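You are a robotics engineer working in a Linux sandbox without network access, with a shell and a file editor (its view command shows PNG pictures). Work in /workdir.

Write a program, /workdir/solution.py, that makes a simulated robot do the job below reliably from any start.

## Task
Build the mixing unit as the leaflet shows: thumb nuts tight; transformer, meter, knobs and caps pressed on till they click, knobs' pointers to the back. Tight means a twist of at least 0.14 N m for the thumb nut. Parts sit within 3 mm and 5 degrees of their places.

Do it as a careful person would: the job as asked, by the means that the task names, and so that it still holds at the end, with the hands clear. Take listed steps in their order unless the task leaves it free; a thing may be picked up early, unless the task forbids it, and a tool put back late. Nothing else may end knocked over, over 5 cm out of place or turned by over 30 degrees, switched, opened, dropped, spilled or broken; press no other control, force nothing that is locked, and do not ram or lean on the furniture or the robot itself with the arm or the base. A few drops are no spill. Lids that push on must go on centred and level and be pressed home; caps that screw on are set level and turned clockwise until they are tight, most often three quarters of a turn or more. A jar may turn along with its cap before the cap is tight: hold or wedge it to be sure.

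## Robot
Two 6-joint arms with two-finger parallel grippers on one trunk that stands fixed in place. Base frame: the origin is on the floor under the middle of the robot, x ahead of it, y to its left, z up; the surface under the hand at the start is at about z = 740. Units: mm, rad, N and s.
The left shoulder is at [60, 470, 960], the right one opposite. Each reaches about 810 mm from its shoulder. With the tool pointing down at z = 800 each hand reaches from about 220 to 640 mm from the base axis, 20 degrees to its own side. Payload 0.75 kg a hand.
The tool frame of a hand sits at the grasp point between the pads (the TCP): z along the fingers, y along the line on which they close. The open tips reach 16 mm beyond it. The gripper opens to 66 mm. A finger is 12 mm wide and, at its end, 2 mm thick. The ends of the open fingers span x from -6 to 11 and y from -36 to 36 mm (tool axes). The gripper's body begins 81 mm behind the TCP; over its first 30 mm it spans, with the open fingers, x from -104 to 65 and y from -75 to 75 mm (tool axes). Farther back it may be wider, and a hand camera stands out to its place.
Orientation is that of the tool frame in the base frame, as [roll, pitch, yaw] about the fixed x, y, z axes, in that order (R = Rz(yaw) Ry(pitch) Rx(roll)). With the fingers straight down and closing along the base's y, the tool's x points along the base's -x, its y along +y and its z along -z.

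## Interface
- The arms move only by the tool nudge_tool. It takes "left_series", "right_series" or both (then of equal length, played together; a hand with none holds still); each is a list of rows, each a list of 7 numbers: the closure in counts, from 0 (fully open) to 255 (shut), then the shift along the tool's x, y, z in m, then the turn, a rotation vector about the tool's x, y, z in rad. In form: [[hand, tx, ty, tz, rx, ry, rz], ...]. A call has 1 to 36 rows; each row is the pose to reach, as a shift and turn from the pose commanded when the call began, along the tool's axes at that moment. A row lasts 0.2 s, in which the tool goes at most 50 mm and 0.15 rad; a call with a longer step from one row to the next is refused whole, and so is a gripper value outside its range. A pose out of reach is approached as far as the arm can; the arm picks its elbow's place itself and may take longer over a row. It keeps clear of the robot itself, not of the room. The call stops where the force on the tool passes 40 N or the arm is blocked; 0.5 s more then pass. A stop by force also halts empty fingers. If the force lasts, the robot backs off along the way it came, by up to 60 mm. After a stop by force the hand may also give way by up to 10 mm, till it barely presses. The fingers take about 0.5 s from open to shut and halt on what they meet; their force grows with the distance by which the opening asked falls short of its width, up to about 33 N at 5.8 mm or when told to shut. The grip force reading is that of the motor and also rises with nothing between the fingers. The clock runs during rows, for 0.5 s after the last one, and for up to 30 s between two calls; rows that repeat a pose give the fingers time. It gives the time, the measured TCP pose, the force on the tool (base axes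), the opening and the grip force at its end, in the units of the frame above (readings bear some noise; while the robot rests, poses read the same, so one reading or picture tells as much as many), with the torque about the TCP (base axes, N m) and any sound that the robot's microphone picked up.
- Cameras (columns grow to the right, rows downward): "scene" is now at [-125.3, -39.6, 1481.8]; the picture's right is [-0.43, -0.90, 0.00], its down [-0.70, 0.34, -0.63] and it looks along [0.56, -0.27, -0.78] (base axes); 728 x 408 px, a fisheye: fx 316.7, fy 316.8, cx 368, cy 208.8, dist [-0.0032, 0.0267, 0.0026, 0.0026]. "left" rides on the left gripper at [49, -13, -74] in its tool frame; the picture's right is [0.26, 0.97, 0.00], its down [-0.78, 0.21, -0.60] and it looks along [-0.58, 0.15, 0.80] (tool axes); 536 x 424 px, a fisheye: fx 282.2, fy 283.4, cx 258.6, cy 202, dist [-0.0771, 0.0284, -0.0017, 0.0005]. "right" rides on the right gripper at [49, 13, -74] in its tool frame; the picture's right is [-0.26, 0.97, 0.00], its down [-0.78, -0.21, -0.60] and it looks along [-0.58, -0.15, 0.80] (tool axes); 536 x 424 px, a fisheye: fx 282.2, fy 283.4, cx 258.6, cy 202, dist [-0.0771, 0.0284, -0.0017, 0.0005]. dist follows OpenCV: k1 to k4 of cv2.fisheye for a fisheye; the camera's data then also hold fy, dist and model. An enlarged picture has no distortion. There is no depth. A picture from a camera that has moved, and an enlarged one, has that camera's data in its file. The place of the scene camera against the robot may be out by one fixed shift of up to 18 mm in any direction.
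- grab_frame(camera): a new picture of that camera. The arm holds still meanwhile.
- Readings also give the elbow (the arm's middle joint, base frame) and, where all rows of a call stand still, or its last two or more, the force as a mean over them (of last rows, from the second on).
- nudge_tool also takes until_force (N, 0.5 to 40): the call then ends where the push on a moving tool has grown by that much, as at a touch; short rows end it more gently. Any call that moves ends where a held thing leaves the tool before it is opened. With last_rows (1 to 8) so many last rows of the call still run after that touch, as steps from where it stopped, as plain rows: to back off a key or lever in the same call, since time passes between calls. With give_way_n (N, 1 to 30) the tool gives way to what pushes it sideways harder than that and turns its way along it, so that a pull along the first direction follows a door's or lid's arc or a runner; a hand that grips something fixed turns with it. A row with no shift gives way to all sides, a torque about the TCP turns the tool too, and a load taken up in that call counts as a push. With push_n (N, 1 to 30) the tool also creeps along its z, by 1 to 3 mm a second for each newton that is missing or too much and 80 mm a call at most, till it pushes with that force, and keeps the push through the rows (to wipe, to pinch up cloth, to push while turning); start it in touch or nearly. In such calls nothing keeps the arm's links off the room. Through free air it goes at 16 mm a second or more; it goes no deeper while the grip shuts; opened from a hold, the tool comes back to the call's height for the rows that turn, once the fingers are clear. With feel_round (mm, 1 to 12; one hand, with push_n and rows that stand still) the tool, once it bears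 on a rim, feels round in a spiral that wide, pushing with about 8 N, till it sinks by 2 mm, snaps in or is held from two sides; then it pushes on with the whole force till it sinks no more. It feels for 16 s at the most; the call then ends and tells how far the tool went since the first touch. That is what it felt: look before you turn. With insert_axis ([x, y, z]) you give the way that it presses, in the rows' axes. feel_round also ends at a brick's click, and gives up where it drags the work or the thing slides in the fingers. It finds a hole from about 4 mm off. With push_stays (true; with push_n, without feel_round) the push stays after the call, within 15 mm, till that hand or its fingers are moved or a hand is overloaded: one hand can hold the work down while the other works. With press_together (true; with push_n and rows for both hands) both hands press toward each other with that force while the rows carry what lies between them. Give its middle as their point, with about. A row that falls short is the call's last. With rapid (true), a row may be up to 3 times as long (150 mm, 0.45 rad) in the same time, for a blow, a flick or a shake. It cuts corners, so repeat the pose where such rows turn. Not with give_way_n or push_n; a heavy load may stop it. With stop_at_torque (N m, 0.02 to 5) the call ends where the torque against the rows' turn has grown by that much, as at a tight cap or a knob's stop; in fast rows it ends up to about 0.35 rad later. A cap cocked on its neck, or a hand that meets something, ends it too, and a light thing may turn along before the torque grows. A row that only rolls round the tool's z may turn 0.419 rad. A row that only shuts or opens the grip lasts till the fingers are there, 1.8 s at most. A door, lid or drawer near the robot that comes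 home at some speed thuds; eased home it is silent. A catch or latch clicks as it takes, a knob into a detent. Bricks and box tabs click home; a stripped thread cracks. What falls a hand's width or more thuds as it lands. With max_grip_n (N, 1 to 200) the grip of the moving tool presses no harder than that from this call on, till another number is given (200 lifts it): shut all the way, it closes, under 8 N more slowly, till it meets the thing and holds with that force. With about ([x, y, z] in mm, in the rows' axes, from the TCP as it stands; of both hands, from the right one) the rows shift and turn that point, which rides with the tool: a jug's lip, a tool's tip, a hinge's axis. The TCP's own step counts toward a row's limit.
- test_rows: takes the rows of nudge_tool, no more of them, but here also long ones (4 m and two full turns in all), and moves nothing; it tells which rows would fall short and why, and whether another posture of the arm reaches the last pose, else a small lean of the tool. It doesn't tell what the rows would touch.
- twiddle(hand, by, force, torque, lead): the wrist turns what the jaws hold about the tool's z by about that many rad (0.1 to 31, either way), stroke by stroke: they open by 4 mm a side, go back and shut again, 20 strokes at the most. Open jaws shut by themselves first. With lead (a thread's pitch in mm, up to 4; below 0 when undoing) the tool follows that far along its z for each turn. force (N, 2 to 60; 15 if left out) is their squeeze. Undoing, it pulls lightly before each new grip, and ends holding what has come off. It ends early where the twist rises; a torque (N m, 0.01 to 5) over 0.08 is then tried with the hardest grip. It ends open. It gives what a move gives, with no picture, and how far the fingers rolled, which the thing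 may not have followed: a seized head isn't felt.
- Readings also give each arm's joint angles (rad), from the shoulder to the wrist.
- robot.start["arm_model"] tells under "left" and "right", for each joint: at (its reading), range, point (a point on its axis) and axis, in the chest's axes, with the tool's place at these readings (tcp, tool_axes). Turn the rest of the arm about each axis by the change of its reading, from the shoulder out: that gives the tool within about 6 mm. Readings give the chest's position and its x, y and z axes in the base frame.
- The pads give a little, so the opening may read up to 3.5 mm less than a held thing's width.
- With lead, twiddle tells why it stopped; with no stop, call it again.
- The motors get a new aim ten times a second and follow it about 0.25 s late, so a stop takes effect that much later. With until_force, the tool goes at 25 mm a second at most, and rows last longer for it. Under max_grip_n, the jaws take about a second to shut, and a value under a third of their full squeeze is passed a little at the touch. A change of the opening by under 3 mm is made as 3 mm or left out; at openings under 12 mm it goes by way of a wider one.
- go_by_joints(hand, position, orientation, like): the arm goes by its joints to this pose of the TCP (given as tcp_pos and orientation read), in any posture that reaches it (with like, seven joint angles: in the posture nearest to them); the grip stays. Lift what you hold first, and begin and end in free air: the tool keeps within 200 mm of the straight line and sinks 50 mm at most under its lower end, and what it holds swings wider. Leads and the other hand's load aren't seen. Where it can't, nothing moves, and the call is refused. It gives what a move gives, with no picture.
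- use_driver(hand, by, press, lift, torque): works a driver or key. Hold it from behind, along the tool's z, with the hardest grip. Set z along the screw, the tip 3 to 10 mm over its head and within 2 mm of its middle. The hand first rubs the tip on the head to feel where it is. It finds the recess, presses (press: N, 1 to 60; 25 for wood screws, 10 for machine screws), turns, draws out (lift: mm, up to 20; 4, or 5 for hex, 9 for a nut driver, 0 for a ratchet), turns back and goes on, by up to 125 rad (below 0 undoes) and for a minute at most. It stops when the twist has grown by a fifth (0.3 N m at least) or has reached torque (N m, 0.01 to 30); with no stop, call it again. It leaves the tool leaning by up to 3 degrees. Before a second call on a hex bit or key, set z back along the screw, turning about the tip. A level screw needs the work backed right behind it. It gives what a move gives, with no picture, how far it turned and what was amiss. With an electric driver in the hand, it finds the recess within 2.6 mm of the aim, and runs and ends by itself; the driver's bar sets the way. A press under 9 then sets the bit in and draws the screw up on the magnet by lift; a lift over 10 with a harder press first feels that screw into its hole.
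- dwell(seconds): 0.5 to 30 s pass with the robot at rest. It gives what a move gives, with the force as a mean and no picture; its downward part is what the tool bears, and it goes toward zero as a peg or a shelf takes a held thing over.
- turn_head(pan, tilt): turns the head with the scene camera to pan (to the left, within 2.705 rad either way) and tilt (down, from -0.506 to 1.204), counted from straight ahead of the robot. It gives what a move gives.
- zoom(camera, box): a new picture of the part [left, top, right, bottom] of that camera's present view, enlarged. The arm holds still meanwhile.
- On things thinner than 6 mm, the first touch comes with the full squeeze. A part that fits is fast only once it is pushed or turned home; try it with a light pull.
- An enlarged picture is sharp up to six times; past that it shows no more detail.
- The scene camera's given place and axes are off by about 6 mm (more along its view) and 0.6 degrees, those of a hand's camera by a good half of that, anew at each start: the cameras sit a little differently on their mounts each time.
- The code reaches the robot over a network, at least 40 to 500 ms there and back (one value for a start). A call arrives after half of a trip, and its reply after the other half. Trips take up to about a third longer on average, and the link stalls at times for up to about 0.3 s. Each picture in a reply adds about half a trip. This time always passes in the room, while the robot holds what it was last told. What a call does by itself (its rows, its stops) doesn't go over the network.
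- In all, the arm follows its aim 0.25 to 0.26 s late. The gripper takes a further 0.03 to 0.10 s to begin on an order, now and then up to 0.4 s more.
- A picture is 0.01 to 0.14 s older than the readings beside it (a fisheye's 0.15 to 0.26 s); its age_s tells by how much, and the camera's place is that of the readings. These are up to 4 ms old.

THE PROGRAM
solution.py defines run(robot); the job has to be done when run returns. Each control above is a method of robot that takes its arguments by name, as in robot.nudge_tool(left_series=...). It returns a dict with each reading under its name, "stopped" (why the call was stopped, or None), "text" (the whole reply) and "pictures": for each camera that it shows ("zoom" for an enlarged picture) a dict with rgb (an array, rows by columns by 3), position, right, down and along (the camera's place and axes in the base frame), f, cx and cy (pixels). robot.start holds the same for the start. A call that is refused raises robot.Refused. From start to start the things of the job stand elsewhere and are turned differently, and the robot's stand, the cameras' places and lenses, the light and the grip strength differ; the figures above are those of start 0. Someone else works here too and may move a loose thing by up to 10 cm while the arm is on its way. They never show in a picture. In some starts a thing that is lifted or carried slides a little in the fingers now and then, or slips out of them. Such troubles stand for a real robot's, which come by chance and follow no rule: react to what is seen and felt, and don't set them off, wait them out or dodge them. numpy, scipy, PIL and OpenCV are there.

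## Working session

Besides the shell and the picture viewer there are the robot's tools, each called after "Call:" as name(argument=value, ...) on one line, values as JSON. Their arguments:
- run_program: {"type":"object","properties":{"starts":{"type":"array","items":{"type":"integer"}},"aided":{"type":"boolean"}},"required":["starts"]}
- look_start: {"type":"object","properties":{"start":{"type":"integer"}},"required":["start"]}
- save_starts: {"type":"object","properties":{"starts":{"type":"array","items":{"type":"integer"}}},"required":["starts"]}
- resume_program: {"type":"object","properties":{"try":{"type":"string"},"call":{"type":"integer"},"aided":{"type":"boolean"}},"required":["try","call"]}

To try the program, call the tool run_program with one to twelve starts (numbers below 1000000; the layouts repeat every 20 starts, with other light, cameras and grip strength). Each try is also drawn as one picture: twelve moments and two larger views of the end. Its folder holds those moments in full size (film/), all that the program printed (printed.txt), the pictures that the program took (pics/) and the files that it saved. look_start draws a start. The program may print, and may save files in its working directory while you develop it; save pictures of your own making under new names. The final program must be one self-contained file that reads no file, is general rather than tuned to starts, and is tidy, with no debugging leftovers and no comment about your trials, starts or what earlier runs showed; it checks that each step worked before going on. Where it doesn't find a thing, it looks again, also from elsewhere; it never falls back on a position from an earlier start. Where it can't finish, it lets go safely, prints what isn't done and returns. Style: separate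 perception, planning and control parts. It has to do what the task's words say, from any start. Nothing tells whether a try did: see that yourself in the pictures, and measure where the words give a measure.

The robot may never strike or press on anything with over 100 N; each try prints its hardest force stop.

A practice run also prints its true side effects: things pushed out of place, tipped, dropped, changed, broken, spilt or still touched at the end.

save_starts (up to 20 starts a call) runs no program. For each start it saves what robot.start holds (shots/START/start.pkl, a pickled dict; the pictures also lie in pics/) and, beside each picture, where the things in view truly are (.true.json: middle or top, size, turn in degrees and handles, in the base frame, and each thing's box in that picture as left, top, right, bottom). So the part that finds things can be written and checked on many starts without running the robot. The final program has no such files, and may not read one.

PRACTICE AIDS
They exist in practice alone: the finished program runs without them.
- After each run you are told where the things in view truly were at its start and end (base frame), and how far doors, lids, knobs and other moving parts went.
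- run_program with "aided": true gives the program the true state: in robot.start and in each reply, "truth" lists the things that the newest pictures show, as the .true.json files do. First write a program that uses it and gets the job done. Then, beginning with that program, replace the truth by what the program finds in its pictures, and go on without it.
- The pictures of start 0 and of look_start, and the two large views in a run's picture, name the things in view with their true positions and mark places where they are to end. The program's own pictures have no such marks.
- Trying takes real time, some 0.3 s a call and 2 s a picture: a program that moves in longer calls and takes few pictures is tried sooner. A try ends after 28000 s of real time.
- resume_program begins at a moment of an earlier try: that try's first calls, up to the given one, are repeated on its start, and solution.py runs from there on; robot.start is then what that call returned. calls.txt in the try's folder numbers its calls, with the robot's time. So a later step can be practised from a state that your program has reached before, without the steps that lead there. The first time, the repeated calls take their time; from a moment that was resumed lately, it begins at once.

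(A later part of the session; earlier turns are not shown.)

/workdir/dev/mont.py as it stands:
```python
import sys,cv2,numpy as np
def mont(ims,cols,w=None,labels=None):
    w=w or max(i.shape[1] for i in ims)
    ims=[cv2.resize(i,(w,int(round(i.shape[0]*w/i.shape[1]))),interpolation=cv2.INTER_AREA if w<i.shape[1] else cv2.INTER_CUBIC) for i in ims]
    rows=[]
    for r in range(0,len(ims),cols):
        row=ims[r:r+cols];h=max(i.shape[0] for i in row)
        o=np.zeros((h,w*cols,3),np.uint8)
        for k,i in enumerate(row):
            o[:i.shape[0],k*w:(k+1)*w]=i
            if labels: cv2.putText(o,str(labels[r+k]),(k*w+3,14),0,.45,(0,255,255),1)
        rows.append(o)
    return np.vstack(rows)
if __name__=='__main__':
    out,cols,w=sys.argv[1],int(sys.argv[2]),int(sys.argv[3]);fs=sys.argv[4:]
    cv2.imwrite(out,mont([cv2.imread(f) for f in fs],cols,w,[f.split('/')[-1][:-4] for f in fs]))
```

View /tmp/r80.png

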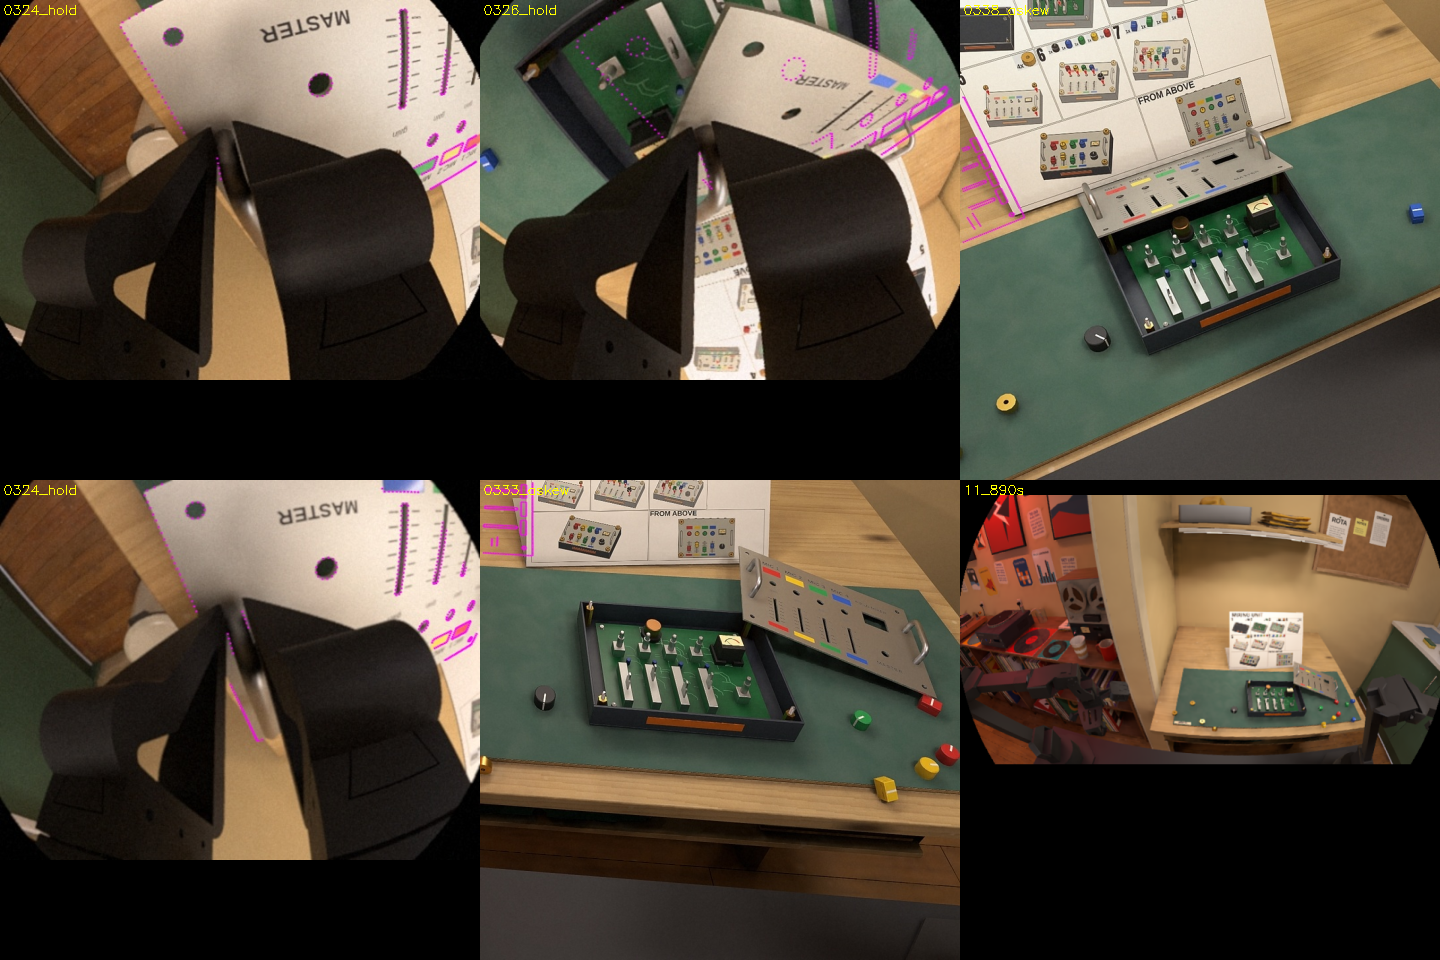

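```bash
cd /workdir; sed -n '/^\[249/,/^\[277/p' runs/048_start265/out.txt | cut -c1-130 | head -24; sed -n '249,277p' runs/048_start265/calls.txt | awk '{printf "%s:%s:%s ", $1,$2,substr($4,1,5)}'; echo; a=runs/048_start265; ls $a/film | tr '\n' ' '; sed -n '/^def locate/,$p' src/d_vision.py; python3 dev/mont.py /tmp/r81.png 3 520 $a/ov/0221_hold.jpg $a/ov/0249_hold.jpg $a/ov/0249_sight.jpg $a/film/$(ls $a/film | sed -n 9p) $a/film/$(ls $a/film | sed -n 10p) $a/ov/0278_askew.jpg
```

```text
[249 531s]     hold 0.77 [1.18 0.07 2.62 3.98 2.07 0.03] 16.0
[249 531s]     sight case [0.82] 500 [ 0.31  0.5   1.98 -4.68  4.22 -4.  ]
[250 533s]       settle [ 0.08  4.08 -1.52 -0.1   0.13  2.  ] [  0.    12.84   0.    -7.35 -17.83  -6.65]
[251 535s]       settle [-0.23  3.53 -1.13 -0.4   0.18  1.44] [  2.58  10.16   0.    -8.93 -11.71   0.  ]
[252 538s]       settle [-0.44  3.45 -1.05 -0.45  0.19  1.18] [  5.86   9.88   0.   -15.2   -7.68  10.49]
[253 540s]       settle [-0.87  3.05 -0.85 -0.32  0.44  0.72] [  9.66   7.83   0.   -17.17   0.    18.86]
[254 542s]       settle [-1.3   3.14 -0.76 -0.03  0.77  1.04] [  0.     5.66   0.    14.33 -10.51 -18.95]
[255 544s]       settle [-1.12  2.91 -0.78 -0.52  0.47  0.67] [  8.76   7.11   0.   -12.55   0.    13.72]
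[256 546s]       settle [-1.58  2.75 -0.54 -0.29  0.75  0.51] [6.66 4.26 0.   2.26 0.   0.  ]
[257 548s]       settle [-1.97  2.8  -0.46 -0.19  0.63  0.92] [7.34 3.62 0.   0.   0.   0.  ]
[258 550s]       settle [-2.04  2.65 -0.41 -0.16  0.52  0.84] [ 5.97  2.38  0.    5.74  0.   -6.75]
[259 552s]       settle [-2.16  2.63 -0.29 -0.07  0.41  0.92] [  5.42   0.     0.     8.53   0.   -10.6 ]
[260 554s]       settle [-2.03  2.66 -0.33 -0.07  0.41  0.92] [ 6.07  1.76  0.    4.61  0.   -6.25]
[261 556s]       settle [-2.31  2.5  -0.18  0.07  0.23  0.93] [  5.19   0.     0.     9.48   0.   -11.55]
[262 557s]       settle [-2.37  2.5  -0.13  0.05  0.02  1.03] [  5.39   0.     0.     7.68   0.   -10.9 ]
[263 559s]       settle [-2.24  2.51 -0.15  0.04 -0.03  1.03] [ 5.62  0.    0.    5.57  0.   -8.79]
[264 561s]       settle [-2.23  2.39 -0.13  0.03 -0.13  1.02] [ 5.37  0.    0.    5.36  0.   -8.93]
[265 563s]       settle [-2.23  2.39 -0.13  0.03 -0.13  1.02] [ 5.37  0.    0.    5.36  0.   -8.93]
[267 566s]       withheld 4.58 [ 4.14 -0.92]
[268 569s]    >> nudge_tool stopped in row 7 (right hand): the force on the tool passed its limit at 42 N (the readings are from a
[268 569s] TROUBLE the board has slipped out of the fingers
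[277 580s]    refound case 0.8 [-0.9  -2.35 -0.04  0.06 -0.01  0.69]
249:436.6:grab_ 250:438.5:nudge 251:440.0:nudge 252:441.5:nudge 253:443.0:nudge 254:444.5:nudge 255:446.2:nudge 256:447.7:nudge 257:449.2:nudge 258:450.6:nudge 259:452.1:nudge 260:453.7:nudge 261:455.1:nudge 262:456.7:nudge 263:458.1:nudge 264:459.6:nudge 265:461.1:nudge 266:462.8:nudge 267:464.2:nudge 268:466.2:nudge 269:467.2:go_by 270:469.8:nudge 271:470.9:go_by 272:475.6:nudge 273:475.8:grab_ 274:476.0:zoom 275:476.5:zoom 276:476.8:zoom 277:477.1:zoom 
00_0s.png 01_45s.png 02_71s.png 03_111s.png 04_139s.png 05_180s.png 06_218s.png 07_275s.png 08_341s.png 09_476s.png 10_557s.png 11_599s.png def locate(shape, T, pictures, sigma, reach=10, rolls=(0.0,), pivot=None):
    """The best fit of a shape that lies within about reach pixels of T in the first picture."""
    first = pictures[0]
    view = unit(T[:3, 3] - first.camera[:3, 3])
    fits = [fit_edges(shape, start, [first], sigma, (7, 4, 3), pivot, T, most=300) for roll in rolls
            for start in slide_to_edges(shape, turned(T, rot(view * roll), T[:3, 3]), first, reach, keep=2)]
    return fit_edges(shape, max(fits, key=lambda f: f.score).T, pictures, sigma, (6, 4, 3), pivot, T)


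def distinct(poses, keep, shift, turn):
    """The first poses that differ from each other by more than this shift or this turn."""
    kept = []
    for T in poses:
        if len(kept) < keep and all((np.array(gap(T, other)) > (shift, turn)).any() for other in kept):
            kept.append(T)
    return kept


def rectangles_in(picture, plane, size, span, keep=4, cell=3.0, apart=15.0):
    """Poses in the plane of a given pose, so far apart, at which a rectangle of this size has edges along all of its sides."""
    n = int(span / cell)
    steps = np.arange(-n, n + 1) * cell
    plan = apply(plane, grid(steps, steps, [0])).reshape(len(steps), len(steps), 3)
    pixels = picture.project(plan)
    view = np.sqrt(picture.sample(pixels) + 10).astype(np.float32)
    valid = picture.inside(pixels)[..., None]
    gx, gy = (cv2.Sobel(view, cv2.CV_32F, i, 1 - i) * valid for i in (1, 0))
    tensor = np.dstack([(gx * gx).sum(2), 2 * (gx * gy).sum(2), (gy * gy).sum(2)])
    a, b = (int(round(side / cell / 2)) for side in size)
    found = []
    for yaw in np.arange(-np.pi / 2, np.pi / 2, min(2.0 / max(a, b), 3 * DEG)):
        c, s = np.cos(yaw), np.sin(yaw)
        spin = cv2.getRotationMatrix2D((n, n), yaw / DEG, 1)
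        t = cv2.warpAffine(tensor, spin, tensor.shape[:2])
        excess = t @ np.float32([c * c - s * s, 2 * c * s, s * s - c * c])
        ends, sides = (np.minimum(np.sqrt(np.maximum(sign * excess, 0)), 4.0) for sign in (1, -1))
        ends, sides = cv2.blur(ends, (3, 2 * b)), cv2.blur(sides, (2 * a, 3))
        score = np.sqrt(np.maximum([np.roll(ends, a, 1), np.roll(ends, -a, 1),
                                    np.roll(sides, b, 0), np.roll(sides, -b, 0)], 0)).sum(0)
        for _ in range(keep):
            _, best, _, (column, row) = cv2.minMaxLoc(score)
            found.append((best, plane @ pose(rz(yaw), rz(yaw) @ (steps[column], steps[row], 0))))
            cv2.circle(score, (column, row), round(apart / cell), 0.0, -1)
    return distinct([T for _, T in sorted(found, key=lambda item: -item[0])], keep, apart, apart / 75)
```

View /tmp/r81.png

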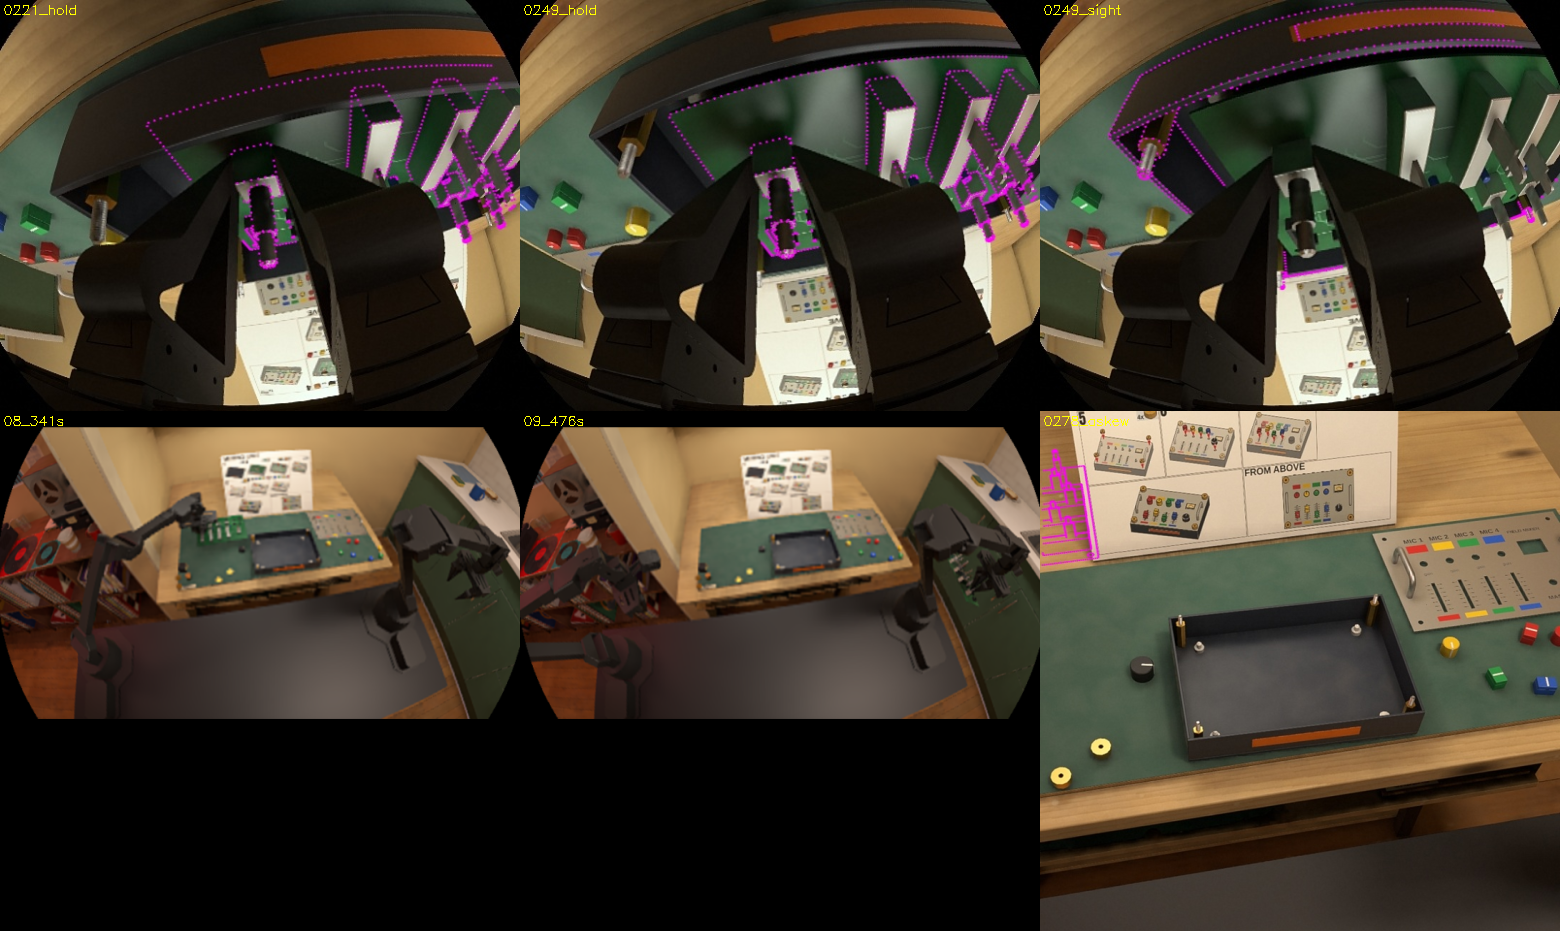

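```bash
cd /workdir; wc -l src/*.py; cat src/i_survey.py
```

```text
   117 src/a_geometry.py
   121 src/b_shape.py
   294 src/c_things.py
   284 src/d_vision.py
    96 src/f_kinematics.py
    91 src/g_cameras.py
   199 src/h_control.py
   123 src/i_survey.py
   282 src/j_parts.py
   178 src/k_planning.py
   240 src/l_grips.py
   255 src/m_bench.py
   478 src/n_hand.py
   294 src/p_job.py
  3052 total
# =====================================================================================
# Perception: the survey of the table from the head
# =====================================================================================

FLAT = [5, 5, 0.05, 1e-4, 1e-4, 0.03]
NEARLY_FLAT = [5, 5, 2, 0.005, 0.005, 0.03]
LOOSE = [8, 8, 10, 0.01, 0.01, 0.03]
ASKEW = [10, 10, 10, 0.08, 0.08, 0.08]


class Fixture:
    """The case, the board or the panel.

    Its outline is a rectangle of this size at the height of its rim. A fit of it with the sure score needs no second look.
    Its home is where it last lay on the mat; if it slips from the hand, it may come to lie askew on the case.
    """

    def __init__(self, name, shape, size, rim, weight, sure):
        self.name, self.shape, self.size, self.rim, self.weight, self.sure = name, shape, size, rim, weight, sure
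        self.corners = grid([-size[0] / 2, size[0] / 2], [-size[1] / 2, size[1] / 2], [0])
        self.T = self.home = None
        self.askew = False


def nearest_first(pictures, point):
    """The pictures that show a point, the one with it nearest to its middle first."""
    return sorted((p for p in pictures if p.inside(p.project(point), -80)),
                  key=lambda p: norm(p.project(point) - p.size / 2))


def green_step(picture, T):
    """How much greener the picture is just inside the two ends of the mat at a pose than just outside them."""
    ends = grid(np.linspace(-160, 160, 33), [-MAT_SIZE[1] / 2, MAT_SIZE[1] / 2], [0])
    inner, outer = (apply(T, ends + side * np.sign(ends) * EY) for side in (-7, 7))
    colours = picture.sample(picture.project(np.array([inner, outer])))
    green = (colours[..., 1] - colours[..., 0]) / (colours[..., 1] + colours[..., 0] + 10)
    return (green[0] - green[1]) @ (picture.sees(inner) & picture.sees(outer) & (green[1] < 0))


def find_mat(wide):
    """The fit of the mat. An arm may hide an end of it, so it is also slid along to where the green ends."""
    T = max((fit_edges(MAT, locate(MAT, T, [wide], LOOSE, 4).T, [wide], LOOSE, (12, 8, 5, 3))
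             for T in rectangles_in(wide, pose(p=(450, -250, MAT_TOP)), MAT_SIZE, 750, keep=6, cell=5.0)),
            key=lambda fit: fit.score).T
    T = max((T @ pose(p=EY * y) for y in np.arange(-200, 201, 3)), key=lambda T: green_step(wide, T))
    return fit_edges(MAT, T, [wide], LOOSE, (4, 3))


def find_fixture(fixture, wide, tiles, mat, sigma):
    """The best fit of the case, the board or the panel that lies anywhere on the mat, where rectangles show or elsewhere.

    From afar the case looks much the same half turned, so in doubt its front is the side that faces the robot.
    """
    def starts():
        plane = pose(p=mat[:3, 3] + EZ * fixture.rim)
        for keep, apart in ((3, 15), (12, 70)):
            for T in rectangles_in(wide, plane, fixture.size, 560, keep, 4.0, apart):
                yield shifted(T, -fixture.rim * EZ), 12
        for place in grid([-80, -27, 27, 80], np.arange(-318, 320, 53), [0]):
            yield mat @ pose(p=place), 50

    def merit(fit):
        return fit.score + 0.04 * fit.T[0, 0]

    best = None
    for T, reach in starts():
        views = nearest_first(tiles, T[:3, 3])
        fits = [locate(fixture.shape, T @ pose(rz(half_turn)), views, sigma, reach) for half_turn in (0, np.pi) if views]
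        best = max((fit for fit in (best, *fits) if fit and fit.count > 150), key=merit, default=None)
        if best and merit(best) > 0.79:
            break
    return best


def refind_fixture(fixture, wide, tiles, mat):
    """The fit of the case, the board or the panel where it was, or else wherever it is now."""
    def fit_at(T):
        return locate(fixture.shape, T, nearest_first(tiles, T[:3, 3]) or [wide], FLAT, 16)

    fits = [fit_at(fixture.T)]
    if fits[0].score < 0.75:
        fits += [fit_at(shifted(fixture.T, d)) for d in grid(*[np.arange(-100, 101, 20)] * 2, [0]) if norm(d) < 115]
        fits += filter(None, [find_fixture(fixture, wide, tiles, mat, FLAT)])
    return max(fits, key=lambda fit: fit.score)


def find_askew(fixture, wide, picture, case):
    """The best fit of the board or the panel that lies anyhow on the case, or leans on it."""
    tilts = [np.eye(3)] + [rot(rz(towards) @ EX * tilt * DEG) for tilt in (8, 16) for towards in np.arange(8) * np.pi / 4]
    fits = []
    for plane in (case @ pose(tilt, EZ * height) for height in (60, 28) for tilt in tilts):
        starts = [T @ pose(rz(half_turn)) for T in rectangles_in(wide, plane, fixture.size, 300, keep=3, cell=4.0)
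                  for half_turn in (0, np.pi)]
        fits += [locate(fixture.shape, T, [picture], ASKEW, 12) for T in starts]
        fits += [locate(fixture.shape, plane, [picture], ASKEW, 50, (0, 0.1, -0.1))]
    best = sorted(fits, key=lambda fit: -fit.score * min(fit.count, 300))[:6]
    return max((locate(fixture.shape, fit.T, [picture], ASKEW, 6, (0, 0.03, -0.03)) for fit in best), key=lambda fit: fit.score)


def fit_held(fixture, hold, picture):
    """The fit of the board or the panel in the tool's frame, where it may have swung between the fingers."""
    shape = fixture.shape
    fits = [locate(shape, hold, [picture], [3, 1, 3, 0.05, 0.05, 0.05], 16, pivot=PAD)]
    if fits[0].score < fixture.sure:
        fits += [fit_edges(shape, turned(hold, rot(swing), PAD), [picture], [3, 1, 3, 0.1, 0.2, 0.1], pivot=PAD, most=250)
                 for swing in grid(np.linspace(-0.2, 0.2, 5), np.linspace(-0.4, 0.4, 9), [-0.1, 0, 0.1])]
    return max(fits, key=lambda fit: fit.score - 0.2 * gap(fit.T, hold)[1])


def levelling(resting, eye):
    """The change of the world that puts these sizes and poses level on top of the mat."""
    points = np.vstack([apply(T, [(i * size[0] / 2, j * size[1] / 2, 0) for i in (1, -1) for j in (1, -1)])
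                        for size, T in resting])
    middle = points.mean(0)
    normal = np.linalg.svd(points - middle)[2][2]
    change = turned(np.eye(4), turn_onto(normal * np.sign(normal[2]), EZ), eye)
    return shifted(change, EZ * (MAT_TOP - apply(change, middle)[2]))


def laid_flat(T, level=MAT_TOP):
    return flat_pose(T[0, 3], T[1, 3], level, heading(T[:, 0]))
```

```bash
cd /workdir; cat src/n_hand.py
```

```text
# =====================================================================================
# Control: what a hand does with its arm and its camera
# =====================================================================================

SEARCH = [(0, 0), (0, 0), (0.9, 0), (-0.9, 0), (0, 0.9), (0, -0.9), (0, 0), (1.1, 1.1), (-1.1, -1.1), (1.1, -1.1),
          (-1.1, 1.1)]
CARRY_HEIGHTS = (112.0, 100.0, 88.0, 76.0)
PRESSES = (8, 15, 22, 29, 35)
HARDEST_SHOVE = 22.0
ENTERED = 1.2
BEARING_TORQUE, TIGHT = 0.13, 0.21


class Hand:
    def __init__(self, bench, name):
        self.bench, self.name = bench, name
        self.arm = Arm(bench.robot, name)
        self.camera = HandCamera(bench.robot, self.arm)
        self.parked = False
        self.held = self.hold = self.grip = None

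    # ----- free air -----

    def park_pose(self):
        return drawn_in(self.arm, (-60 if self.name == "left" else -100) * DEG, 185, 1000)

    def draw_back(self):
        """Clears the head's view before anything is known: first straight back from the walls, then in."""
        self.arm.send([shifted(self.arm.aim, (-120, 15 * self.arm.linkage.sense, 0))])
        self.arm.swing([self.arm.linkage.inverse(self.park_pose())])
        self.parked = True

    def park(self):
        if not self.parked:
            self._go(self.park_pose())
            self.parked = True

    def travel(self, goal):
        """Goes through free air to a pose, with the other arm out of the way."""
        for other in self.bench.hands:
            if other is not self:
                other.park()
        self.parked = False
        self._go(goal)

    def _go(self, goal):
        load = [apply(self.hold, self.held.shape.rows[::8, :3])] if self.held else []
        stops = route(self.arm, goal, self.bench.obstacles(), load)
        if stops is None:
            raise Trouble("there is no free way for the arm")
        if not self.arm.swing([self.arm.calibration.joints_for(T) for T in stops]):
            raise Trouble("the arm was stopped on its way")

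    def glide(self, T):
        if not self.arm.glide(T):
            raise Trouble("the hand was stopped on its way")

    def rise(self):
        self.glide(clear_above(self.arm.tool, self.arm.opening, self.bench.obstacles()))

    def calibrate(self):
        """Learns where the camera sits, and where the hand truly is, from looks at the large things."""
        arm, camera = self.arm, self.camera
        arm.calibration, camera.mount = Calibration(arm.linkage), camera.given_mount
        views = calibration_views(arm, camera.mount, self.bench.fixtures, self.bench.obstacles(), 10)
        self.travel(views[0][1])
        fingers = []
        for opening in (46, 30, 14):
            arm.open_to(opening)
            fingers.append(camera.finger_view())
        score = camera.find_mount(fingers)
        log('mount', score, difference(camera.mount, camera.given_mount) * SC)
        if score < 0.6:
            raise Trouble(f"the {self.name} camera does not make out its fingers")
        arm.open_to(0)
        shots = []
        for fixture, T in views:
            self.travel(T)
            shots.append((fixture, fixture.T, camera.wide().in_frame(arm.tool), arm.joints))
        self.bench.look_from_head()
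        if any(gap(fixture.T, T)[0] > 3 for fixture, T, *_ in shots):
            raise Trouble("something was moved during the calibration")
        for reach, rolls in ((45, (-0.05, 0, 0.05)), (20, (0,)), (8, (0,))):
            sightings = []
            for fixture, T, picture, q in shots:
                view = picture.in_frame(inv(arm.calibration.true_pose(q)))
                fit = locate(fixture.shape, T, [view], [8, 8, 8, 0.05, 0.05, 0.05], reach, rolls, view.camera[:3, 3])
                if fit.score > 0.6:
                    sightings.append((q, T @ inv(fit.T) @ view.camera))
            misfits = arm.calibration.learn(sightings, camera.mount) if sightings else np.zeros(0)
            log('misfits', misfits, 'hand', arm.calibration.errors[18:] * SC)
        if (misfits < 3.5).sum() < max(5, 0.7 * len(shots)):
            raise Trouble(f"the {self.name} camera does not see things where the head saw them")

    # ----- looks -----

    def sight(self, fixture, wide=None):
        """The pose of the case, the board or the panel as the hand sees it from where it is."""
        wide = wide or self.camera.wide()
        fits, sigma = [], ASKEW if fixture.askew else [6, 6, 2, 0.012, 0.012, 0.04]
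        for reach, rolls in ((12, (0,)), (50, (0, 0.06, -0.06, 0.13, -0.13))):
            if not fits or fits[0].score < fixture.sure:
                fits.append(locate(fixture.shape, fixture.T, [wide], sigma, reach, rolls))
        fit = max(fits, key=lambda fit: fit.score)
        log('    sight', fixture.name, [round(f.score, 2) for f in fits], fit.count, difference(fit.T, fixture.T) * SC)
        snap(wide, [(fixture.shape, fit.T)], 'sight')
        if fit.score < max(fixture.sure - 0.09, 0.6) or fit.count < 60:
            raise Trouble(f"the {fixture.name} is not where it was")
        fixture.T = fit.T if fixture.askew else laid_flat(fit.T)
        return fit.T

    def close_up(self, point, width):
        return self.camera.enlarged(self.camera.wide(), point, width)

    def follow_up(self, thing):
        """Where a thing lies just now, as seen from over it."""
        if isinstance(thing, Fixture):
            return self.sight(thing)
        picture = self.close_up(thing.centre, 70)
        fit = track(thing.kind, thing.T, picture, [4, 4, 0.8, 0.02, 0.02, 0.2], 7)
        log('    track', round(fit.score, 2), difference(fit.T, thing.T) * SC)
        snap(picture, [(thing.shape, fit.T)], 'track')
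        if fit.score < 0.55:
            raise Trouble(f"the {thing.name} is not where it was")
        thing.T = nearest_turn(thing.period, fit.T, thing.T)
        return thing.T

    def check_hold(self, also=None):
        """Measures how the held thing lies in the hand; gives a wide picture and a close one that also shows a point."""
        if self.arm.opening < self.grip.width - 4.5:
            raise Trouble(f"the {self.held.name} has slipped out of the fingers")
        wide, tool = self.camera.wide(), self.arm.tool
        if isinstance(self.held, Fixture):
            close = wide
            picture = wide.in_frame(tool)
            fit = fit_held(self.held, self.hold, picture)
        else:
            middle = apply(tool @ self.hold, self.held.kind.middle)
            close = self.camera.enlarged(wide, *((middle, 62) if also is None else (0.6 * middle + 0.4 * also, 85)))
            picture = close.in_frame(tool)
            fit = fit_gripped(self.held, self.hold, picture)
        log('    hold', round(fit.score, 2), difference(fit.T @ inv(self.hold) @ pose(p=PAD), pose(p=PAD)) * SC, self.arm.opening)
        snap(picture, [(self.held.shape, fit.T)], 'hold')
        if fit.score < (self.held.sure - 0.15 if close is wide else 0.45):
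            raise Trouble(f"the {self.held.name} is not in the hand as it should be")
        self.hold = fit.T
        for picture in (wide, close):
            picture.blockers = picture.blockers + [(self.held.shape, tool @ self.hold, 1.5)]
        return wide, close

    # ----- taking and leaving -----

    def grasp(self, thing, grip):
        """Comes down on a thing and shuts the fingers on it; gives the pose that the tool was meant to have for that."""
        arm = self.arm
        thing.inspected = False
        planned, T = thing.T, thing.T @ grip.coming
        arm.failed_grips.append(T)
        for _ in range(3):
            self.travel(clear_above(T, grip.opening, self.bench.obstacles()))
            arm.open_to(grip.opening)
            seen, before = self.follow_up(thing), T
            T = turned(planned @ grip.coming, rz(rotvec(seen @ inv(planned))[2]), apply(planned @ grip.coming, PAD))
            T = shifted(T, apply(seen @ grip.coming, PAD) - apply(T, PAD))
            if gap(seen, planned)[1] > 0.3 or arm_room(arm, T, self.bench.obstacles()) < 7 or joint_room(arm, T) < -1:
                raise Trouble(f"the {thing.name} does not lie as it seemed to")
            if gap(T, before)[0] < 10:
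                break
        self.glide(shifted(T, way_up(T) * 14))
        self.glide(shifted(T, way_up(T) * 1.0))
        arm.settle(T, within=1.3, tries=2)
        log('    at grip', difference(arm.tool @ pose(p=PAD), T @ pose(p=PAD)) * SC)
        miss = norm(apply(arm.tool, PAD) - apply(T, PAD))
        if grip.sink:
            arm.dip(arm.tool[2, 3] - T[2, 3] + grip.sink)
        if miss > 4.5 or not -4 < arm.shut() - grip.width < 2.5:
            log('    shut', arm.opening, grip.width)
            arm.open_to(grip.opening)
            self.rise()
            raise Trouble(f"the fingers did not close on the {thing.name} as they should")
        arm.failed_grips.pop()
        self.held, self.grip = thing, grip
        self.hold = as_held(grip, inv(arm.tool) @ seen)
        return T

    def take(self, thing, grip):
        T = self.grasp(thing, grip)
        if isinstance(thing, Fixture):
            self.arm.load = (self.hold[:3, 3], -thing.weight * EZ)
            thing.T = thing.home = thing.home if thing.askew else thing.T
            thing.askew = False
        self.glide(shifted(T, EZ * HOVER))
        self.check_hold()

    def let_go(self):
        """Opens the fingers and rises from what they held."""
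        arm = self.arm
        self.held.T = arm.tool @ self.hold
        self.held, arm.load = None, NO_LOAD
        arm.open_to(arm.opening + FINGER_GAP)
        self.rise()

    def put_down(self, goal):
        T = goal @ inv(self.hold)
        (self.glide if isinstance(self.held, Fixture) else self.travel)(shifted(T, EZ * HOVER))
        self.glide(shifted(T, EZ * 5))
        self.arm.dip(self.arm.tool[2, 3] - T[2, 3] + 1.5)
        log('    put', difference(self.arm.tool @ self.hold, goal) * SC)
        self.let_go()

    def back_off(self):
        """Rises clear of the work; with the board or the panel it returns to over where that lay."""
        arm = self.arm
        if self.held and arm.opening < self.grip.width - 4.5:
            if self.held in self.bench.parts:
                self.bench.parts.remove(self.held)
                self.bench.lost_at = arm.tool[:3, 3] * (1, 1, 0) + EZ * MAT_TOP
            self.held, arm.load = None, NO_LOAD
        if isinstance(self.held, Fixture):
            try:
                self.carry_to(self.held.T)
            except Trouble:
                self.put_back_blindly()
        elif not self.parked and arm.tool[2, 3] < MAT_TOP + 125:
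            self.glide(shifted(arm.tool, EZ * (MAT_TOP + 125 - arm.tool[2, 3])))

    def put_back_blindly(self):
        """Takes the board or the panel back to where it lay, however it hangs in the hand."""
        self.hold = shifted(inv(self.grip.G), -self.grip.sink / 2 * EZ)
        high = shifted(self.held.T @ inv(self.hold), EZ * 125)
        self.glide(shifted(self.arm.tool, EZ * (high[2, 3] - self.arm.tool[2, 3])))
        self.glide(high)
        self.put_down(self.held.T)

    def carry_to(self, goal):
        """Levels the board or the panel, and carries it over all that stands on the mat to over a pose."""
        def over(T):
            poses = [laid_flat(T, MAT_TOP + height) @ inv(self.hold) for height in CARRY_HEIGHTS]
            return next((P for P in poses if joint_room(self.arm, P) > 0), poses[-1])

        for _ in range(4):
            hold = self.hold
            self.glide(over(self.arm.tool @ hold))
            self.check_hold()
            if gap(hold, self.hold)[1] < 0.03:
                break
        self.glide(over(goal))

    def put_aside(self):
        bench, thing = self.bench, self.held
        if isinstance(thing, Fixture):
            places = (shifted(thing.T, d) for d in sorted(grid(*[np.arange(-60, 61, 15)] * 2, [0]), key=norm))
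            goal = next((T for T in places if distance_to(bench.things(), footprint(thing, T)) > 6), thing.T)
            self.carry_to(goal)
        else:
            spots = free_spots(bench.right.arm, bench.mat, bench.things(), thing.centre)
            poses, costs = resting_goals(thing.kind, spots)(self.grip)
            costs = costs + awkwardness(self.arm, poses @ inv(self.hold))
            goal = next((poses[i] for i in np.argsort(costs) if can_reach_in(
                self.arm, poses[i] @ inv(self.hold), self.grip.width + FINGER_GAP, bench.obstacles())), thing.T)
        self.put_down(goal)

    # ----- fitting -----

    def height_over(self, seat):
        return (self.arm.tool @ self.hold)[2, 3] - seat[2, 3]

    def dip_into(self, seat, entry, depth, lever, clearance=4.5):
        """Sets the held thing right over a seat, which it meets entry mm higher up, and lowers it by depth from there.

        A first dip through free air shows how much of a dip the shoulder's friction withholds.
        """
        arm = self.arm
        ready = arm.before_dip(shifted(seat @ inv(self.hold), EZ * entry), clearance)
        if gap(ready, arm.tool)[0] > 4:
            self.glide(ready)
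        arm.settle(ready, self.hold[:3, 3], lever, within=0.35 + lever / 1000, for_dip=True)
        arm.dip(self.height_over(seat) - entry - 1.2)
        withheld = np.clip(self.height_over(seat) - entry - 1.2, 0, 3)
        log('      withheld', round(self.height_over(seat) - entry - 1.2, 2), difference(arm.tool @ self.hold, seat)[:2])
        arm.dip(self.height_over(seat) - entry + depth + withheld)

    def enter_fixture(self, place, entry, clearance, aside):
        """Lowers the board or the panel into its place in the case, which shows best when it is so far aside."""
        arm, case, first_hold = self.arm, self.bench.case, self.hold
        for offset in SEARCH:
            self.glide(shifted(case.T @ place @ inv(self.hold), aside + EZ * entry))
            seat = self.sight(case, self.check_hold()[0]) @ place
            self.dip_into(shifted(seat, (*offset, 0)), entry, 4.5, 110.0, clearance)
            self.check_hold()
            log('   dip', offset, difference(arm.tool @ self.hold, seat) * SC, arm.reading('contact_force'))
            if self.height_over(seat) < entry - 2.3:
                arm.work_down((seat - arm.tool @ self.hold)[:3, 3] * (0.5, 0.5, 1) - EZ, (2, 4))
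                self.check_hold()
                log('   sunk', difference(arm.tool @ self.hold, seat) * SC, arm.reading('contact_force'))
                if apply(arm.tool @ self.hold, self.held.corners)[:, 2].max() - seat[2, 3] < 0.6 * entry:
                    return
            self.glide(shifted(arm.tool, EZ * 28))
            self.check_hold()
            if gap(self.hold, first_hold)[1] > 0.13:
                raise Trouble(f"the {self.held.name} has turned in the fingers")
        raise Trouble(f"the {self.held.name} does not go in")

    def enter_part(self, seat, place):
        """Sets the held part on its seat, in the turn that the place has, and pushes it home."""
        arm, case = self.arm, self.bench.case
        shape = seat.shape_on(case.shape)
        caught = seat.entry - ENTERED - 1 if seat.kind is NUT else 0.62 * seat.entry

        def beside():
            T = case.T @ place @ inv(self.hold)
            return shifted(T, EZ * (seat.entry + 12) - unit(T[:3, 0] * (1, 1, 0)) * (seat.kind.size.max() / 2 + 12))

        def aim():
            self.glide(beside())
            point = apply(case.T @ place, EZ * seat.entry)
            wide, close = self.check_hold(point)
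            T = self.sight(case, wide)
            fit = fit_seat(shape, T, close, point)
            log('    seat', round(fit.score, 2), fit.count, difference(fit.T, T)[:3], fit.sigma[:3])
            snap(close, [(shape, fit.T)], 'seat')
            return (fit.T if fit.score > 0.45 else T) @ place

        self.travel(shifted(beside(), EZ * 25))
        for offset in SEARCH:
            if offset == (0, 0):
                T = aim()
            clicks = arm.clicks
            self.dip_into(shifted(T, (*offset, 0)), seat.entry, 3.5, 12.0)
            log('   dip', offset, 'sunk', round(seat.entry - self.height_over(T), 2), difference(arm.tool @ self.hold, T) * SC, arm.reading('contact_force'))
            if self.height_over(T) > seat.entry - ENTERED:
                arm.work_down(-EZ * 2.5, (1.4, 1.4))
                log('   circled', round(seat.entry - self.height_over(T), 2), difference(arm.tool @ self.hold, T) * SC, arm.reading('contact_force'))
            if self.height_over(T) < seat.entry - ENTERED:
                arm.sink(self.height_over(T) - 3 * (seat.kind is NUT))
                log('   sunk', difference(arm.tool @ self.hold, T) * SC)
                if self.height_over(T) < caught and seat.kind is not NUT:
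                    if seat.kind in (KNOB, MASTER) and arm.clicks == clicks:
                        self.turn_pointer(T)
                    if arm.clicks > clicks or self.press(self.height_over(T)):
                        return
                self.check_hold()
                if self.height_over(T) < caught:
                    return
            arm.dip(self.height_over(T) - seat.entry - 3.5)
        raise Trouble(f"the {self.held.name} does not go in")

    def turn_pointer(self, seat):
        """Turns the held knob on its shaft till it points as its seat does."""
        for _ in range(3):
            self.check_hold()
            knob = self.arm.tool @ self.hold
            off = rotvec(knob @ inv(seat))[2]
            log('   pointer', round(off / DEG, 1))
            if abs(off) < 2 * DEG:
                break
            self.arm.spin(self.arm.tool, knob[:3, 3], off)

    def press(self, depth):
        """Presses so far down, harder each time; gives whether something clicked."""
        T, clicks = shifted(self.arm.tool, -EZ * depth), self.arm.clicks
        for force in PRESSES:
            free = self.arm.press(T, force)
            log('   press', force, difference(self.arm.tool, T) * SC, self.arm.reading('contact_force'), self.arm.clicks - clicks)
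            if self.arm.clicks > clicks or not free:
                break
        return self.arm.clicks > clicks

    def come_down(self, point, opening, leans):
        """Brings the fingertips to a point on the unit, with as little turning as there is room for."""
        arm, around = self.arm, self.bench.obstacles(*self.bench.parts)
        poses = np.array([Grip(point, yaw, lean, 0.0).G for yaw in np.arange(0, 360, 15) * DEG for lean in leans])
        costs = awkwardness(arm, poses) + [0.3 * gap(T, arm.tool)[1] for T in poses]
        T = next((T for T in poses[np.argsort(costs)] if can_reach_in(arm, T, opening, around)), None)
        if T is None:
            raise Trouble("the hand can't reach down there")
        self.travel(shifted(T, EZ * HOVER))
        arm.open_to(opening)
        self.glide(shifted(T, EZ * 14))
        self.glide(T)

    def press_top(self, part, depth):
        """Presses with the shut fingers on a part that stands so far proud; gives whether it clicked."""
        self.come_down(apply(part.T, EZ * (part.kind.height + 3)), 0.0, UPRIGHT_LEANS)
        clicked = self.press(depth + 3)
        self.rise()
        self.arm.open_to(45)
        return clicked

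    def look_at_mounted(self, part, seat):
        """The pose of a part against the seat that it has been set on, or None if it is not to be seen there."""
        case = self.bench.case
        wide = self.camera.wide()
        T = self.sight(case, wide) @ seat.place
        close = self.camera.enlarged(wide, apply(T, part.kind.middle), 62)
        close.blockers = close.blockers + [(case.shape, T @ inv(seat.place), -0.3)]
        fits = [track(part.kind, T @ pose(p=EZ * height), close, [0.7, 0.7, 3, 0.015, 0.015, 0.1], 1.5)
                for height in np.linspace(0, seat.entry, 3)]
        fit = max(fits, key=lambda fit: fit.score)
        part.T = nearest_turn(part.kind.period, fit.T, T)
        log('   mounted', part.name, [round(f.score, 2) for f in fits], difference(part.T, T) * SC, [(t['centre'], t['foot_top_z'], t['yaw'], t['tilt']) for t in RB.lasttruth if norm(np.array(t['centre']) - part.centre) < 22 and part.kind.name in t['name']])
        snap(close, [(part.shape, fit.T)], 'mounted')
        return inv(T) @ part.T if fit.score > 0.6 else None

    def screw_down(self, nut, free):
        """Runs a nut down its stud in strokes and tightens it. It is known to turn freely for so many rad."""
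        arm, case, home = self.arm, self.bench.case, nut.centre
        wide_open = NUT.size[0] + 10

        def round_nut():
            return Grip(nut.centre - EZ * 3.5, heading(-arm.tool[:, 0]), 0.0, 0.0).G

        self.come_down(nut.centre - EZ * 3.5, wide_open, [0.0])
        for _ in range(14):
            arm.spin(round_nut(), nut.centre, free_turn(arm, round_nut(), nut.centre, -1, self.bench.obstacles()))
            fit = track(NUT, nut.T, self.close_up(nut.centre, 70), [3, 3, 1, 0.005, 0.005, 0.1], 6)
            if fit.score < 0.55:
                raise Trouble("the thumb nut is no longer between the fingers")
            case.T, nut.T = shifted(case.T, (fit.T - nut.T)[:3, 3] * (1, 1, 0)), fit.T
            arm.settle(round_nut(), within=0.7, tries=6)
            if abs(arm.shut() - NUT.size[0]) > 4:
                raise Trouble("the fingers did not close on the thumb nut")
            room = free_turn(arm, arm.tool, nut.centre, 1, self.bench.obstacles())
            quick = min(room, free)
            if quick:
                back = np.clip(home - nut.centre, (-3, -3, 0), (3, 3, 0)) * (1, 1, 0) * quick / room
                arm.spin(arm.tool, nut.centre, quick, back - EZ * quick * NUT_LEAD, 0.13)
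                free -= quick
            log('   stroke', round(fit.score, 2), nut.centre - home, round(quick, 1), arm.reading('torque'), arm.opening)
            tight = self.tighten(nut.centre, room - quick)
            if arm.opening < NUT.size[0] - 6:
                raise Trouble("the fingers have slipped off the thumb nut")
            arm.open_to(wide_open)
            if tight:
                return self.rise()
        raise Trouble("the thumb nut does not get tight")

    def tighten(self, centre, room):
        """Twists on step by step, for so many rad at most; gives whether the nut has withstood the full twist three times.

        The fingers pass on that much only just after the nut's flats, so the steps are small once something resists.
        """
        arm, start, angle, torques = self.arm, self.arm.tool, 0.0, [0.0]
        while angle < room and arm.opening > NUT.size[0] - 6:
            angle += 0.05 if max(torques[-12:]) > BEARING_TORQUE else 0.17
            torques.append(arm.twist(shifted(turned(start, rz(-angle), centre), -EZ * angle * NUT_LEAD)))
            if sum(torque >= TIGHT for torque in torques[-24:]) >= 3:
                log('   tighten', round(angle, 1), torques, arm.opening)
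                return True
        log('   not tight', round(angle, 1), torques, arm.opening)
        return False

    def shove(self, case, goal, way, P):
        """Slides the case one way to a pose, with the open fingers brought against a wall from the pose P in its frame.

        The push grows as the hand falls behind its line. That lies a little high, for a downward push jams the rubber feet.
        """
        arm = self.arm
        self.travel(case.T @ shifted(P, EZ * 45))
        arm.open_to(FULL_OPENING)
        self.glide(self.sight(case) @ P)
        touching = shifted(P, way * 12)
        start, end, way = case.T @ touching, goal @ touching, goal[:3, :3] @ way
        push = np.zeros(3)
        for _ in range(45):
            left = way @ (end - arm.tool)[:3, 3]
            T = shifted(blend(end, start, np.clip((left - 6) / gap(start, end)[0], 0, 1)), 2 * EZ)
            arm.load = (PAD, -push)
            if left < 3 or norm(push) > HARDEST_SHOVE or not arm.glide(T, free=False):
                break
            log('   shove', push, round(left), difference(arm.tool, T) * SC, arm.reading('contact_force'))
            push += np.clip(0.22 * (T - arm.tool)[:3, 3], -1.5, 1.5)
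            push[2] = max(push[2], -1.0)
        arm.load = NO_LOAD
        case.T = laid_flat(arm.tool @ inv(touching))
        self.glide(shifted(arm.tool, -way * 12))
        self.glide(shifted(arm.tool, EZ * 45))
        self.sight(case)
```

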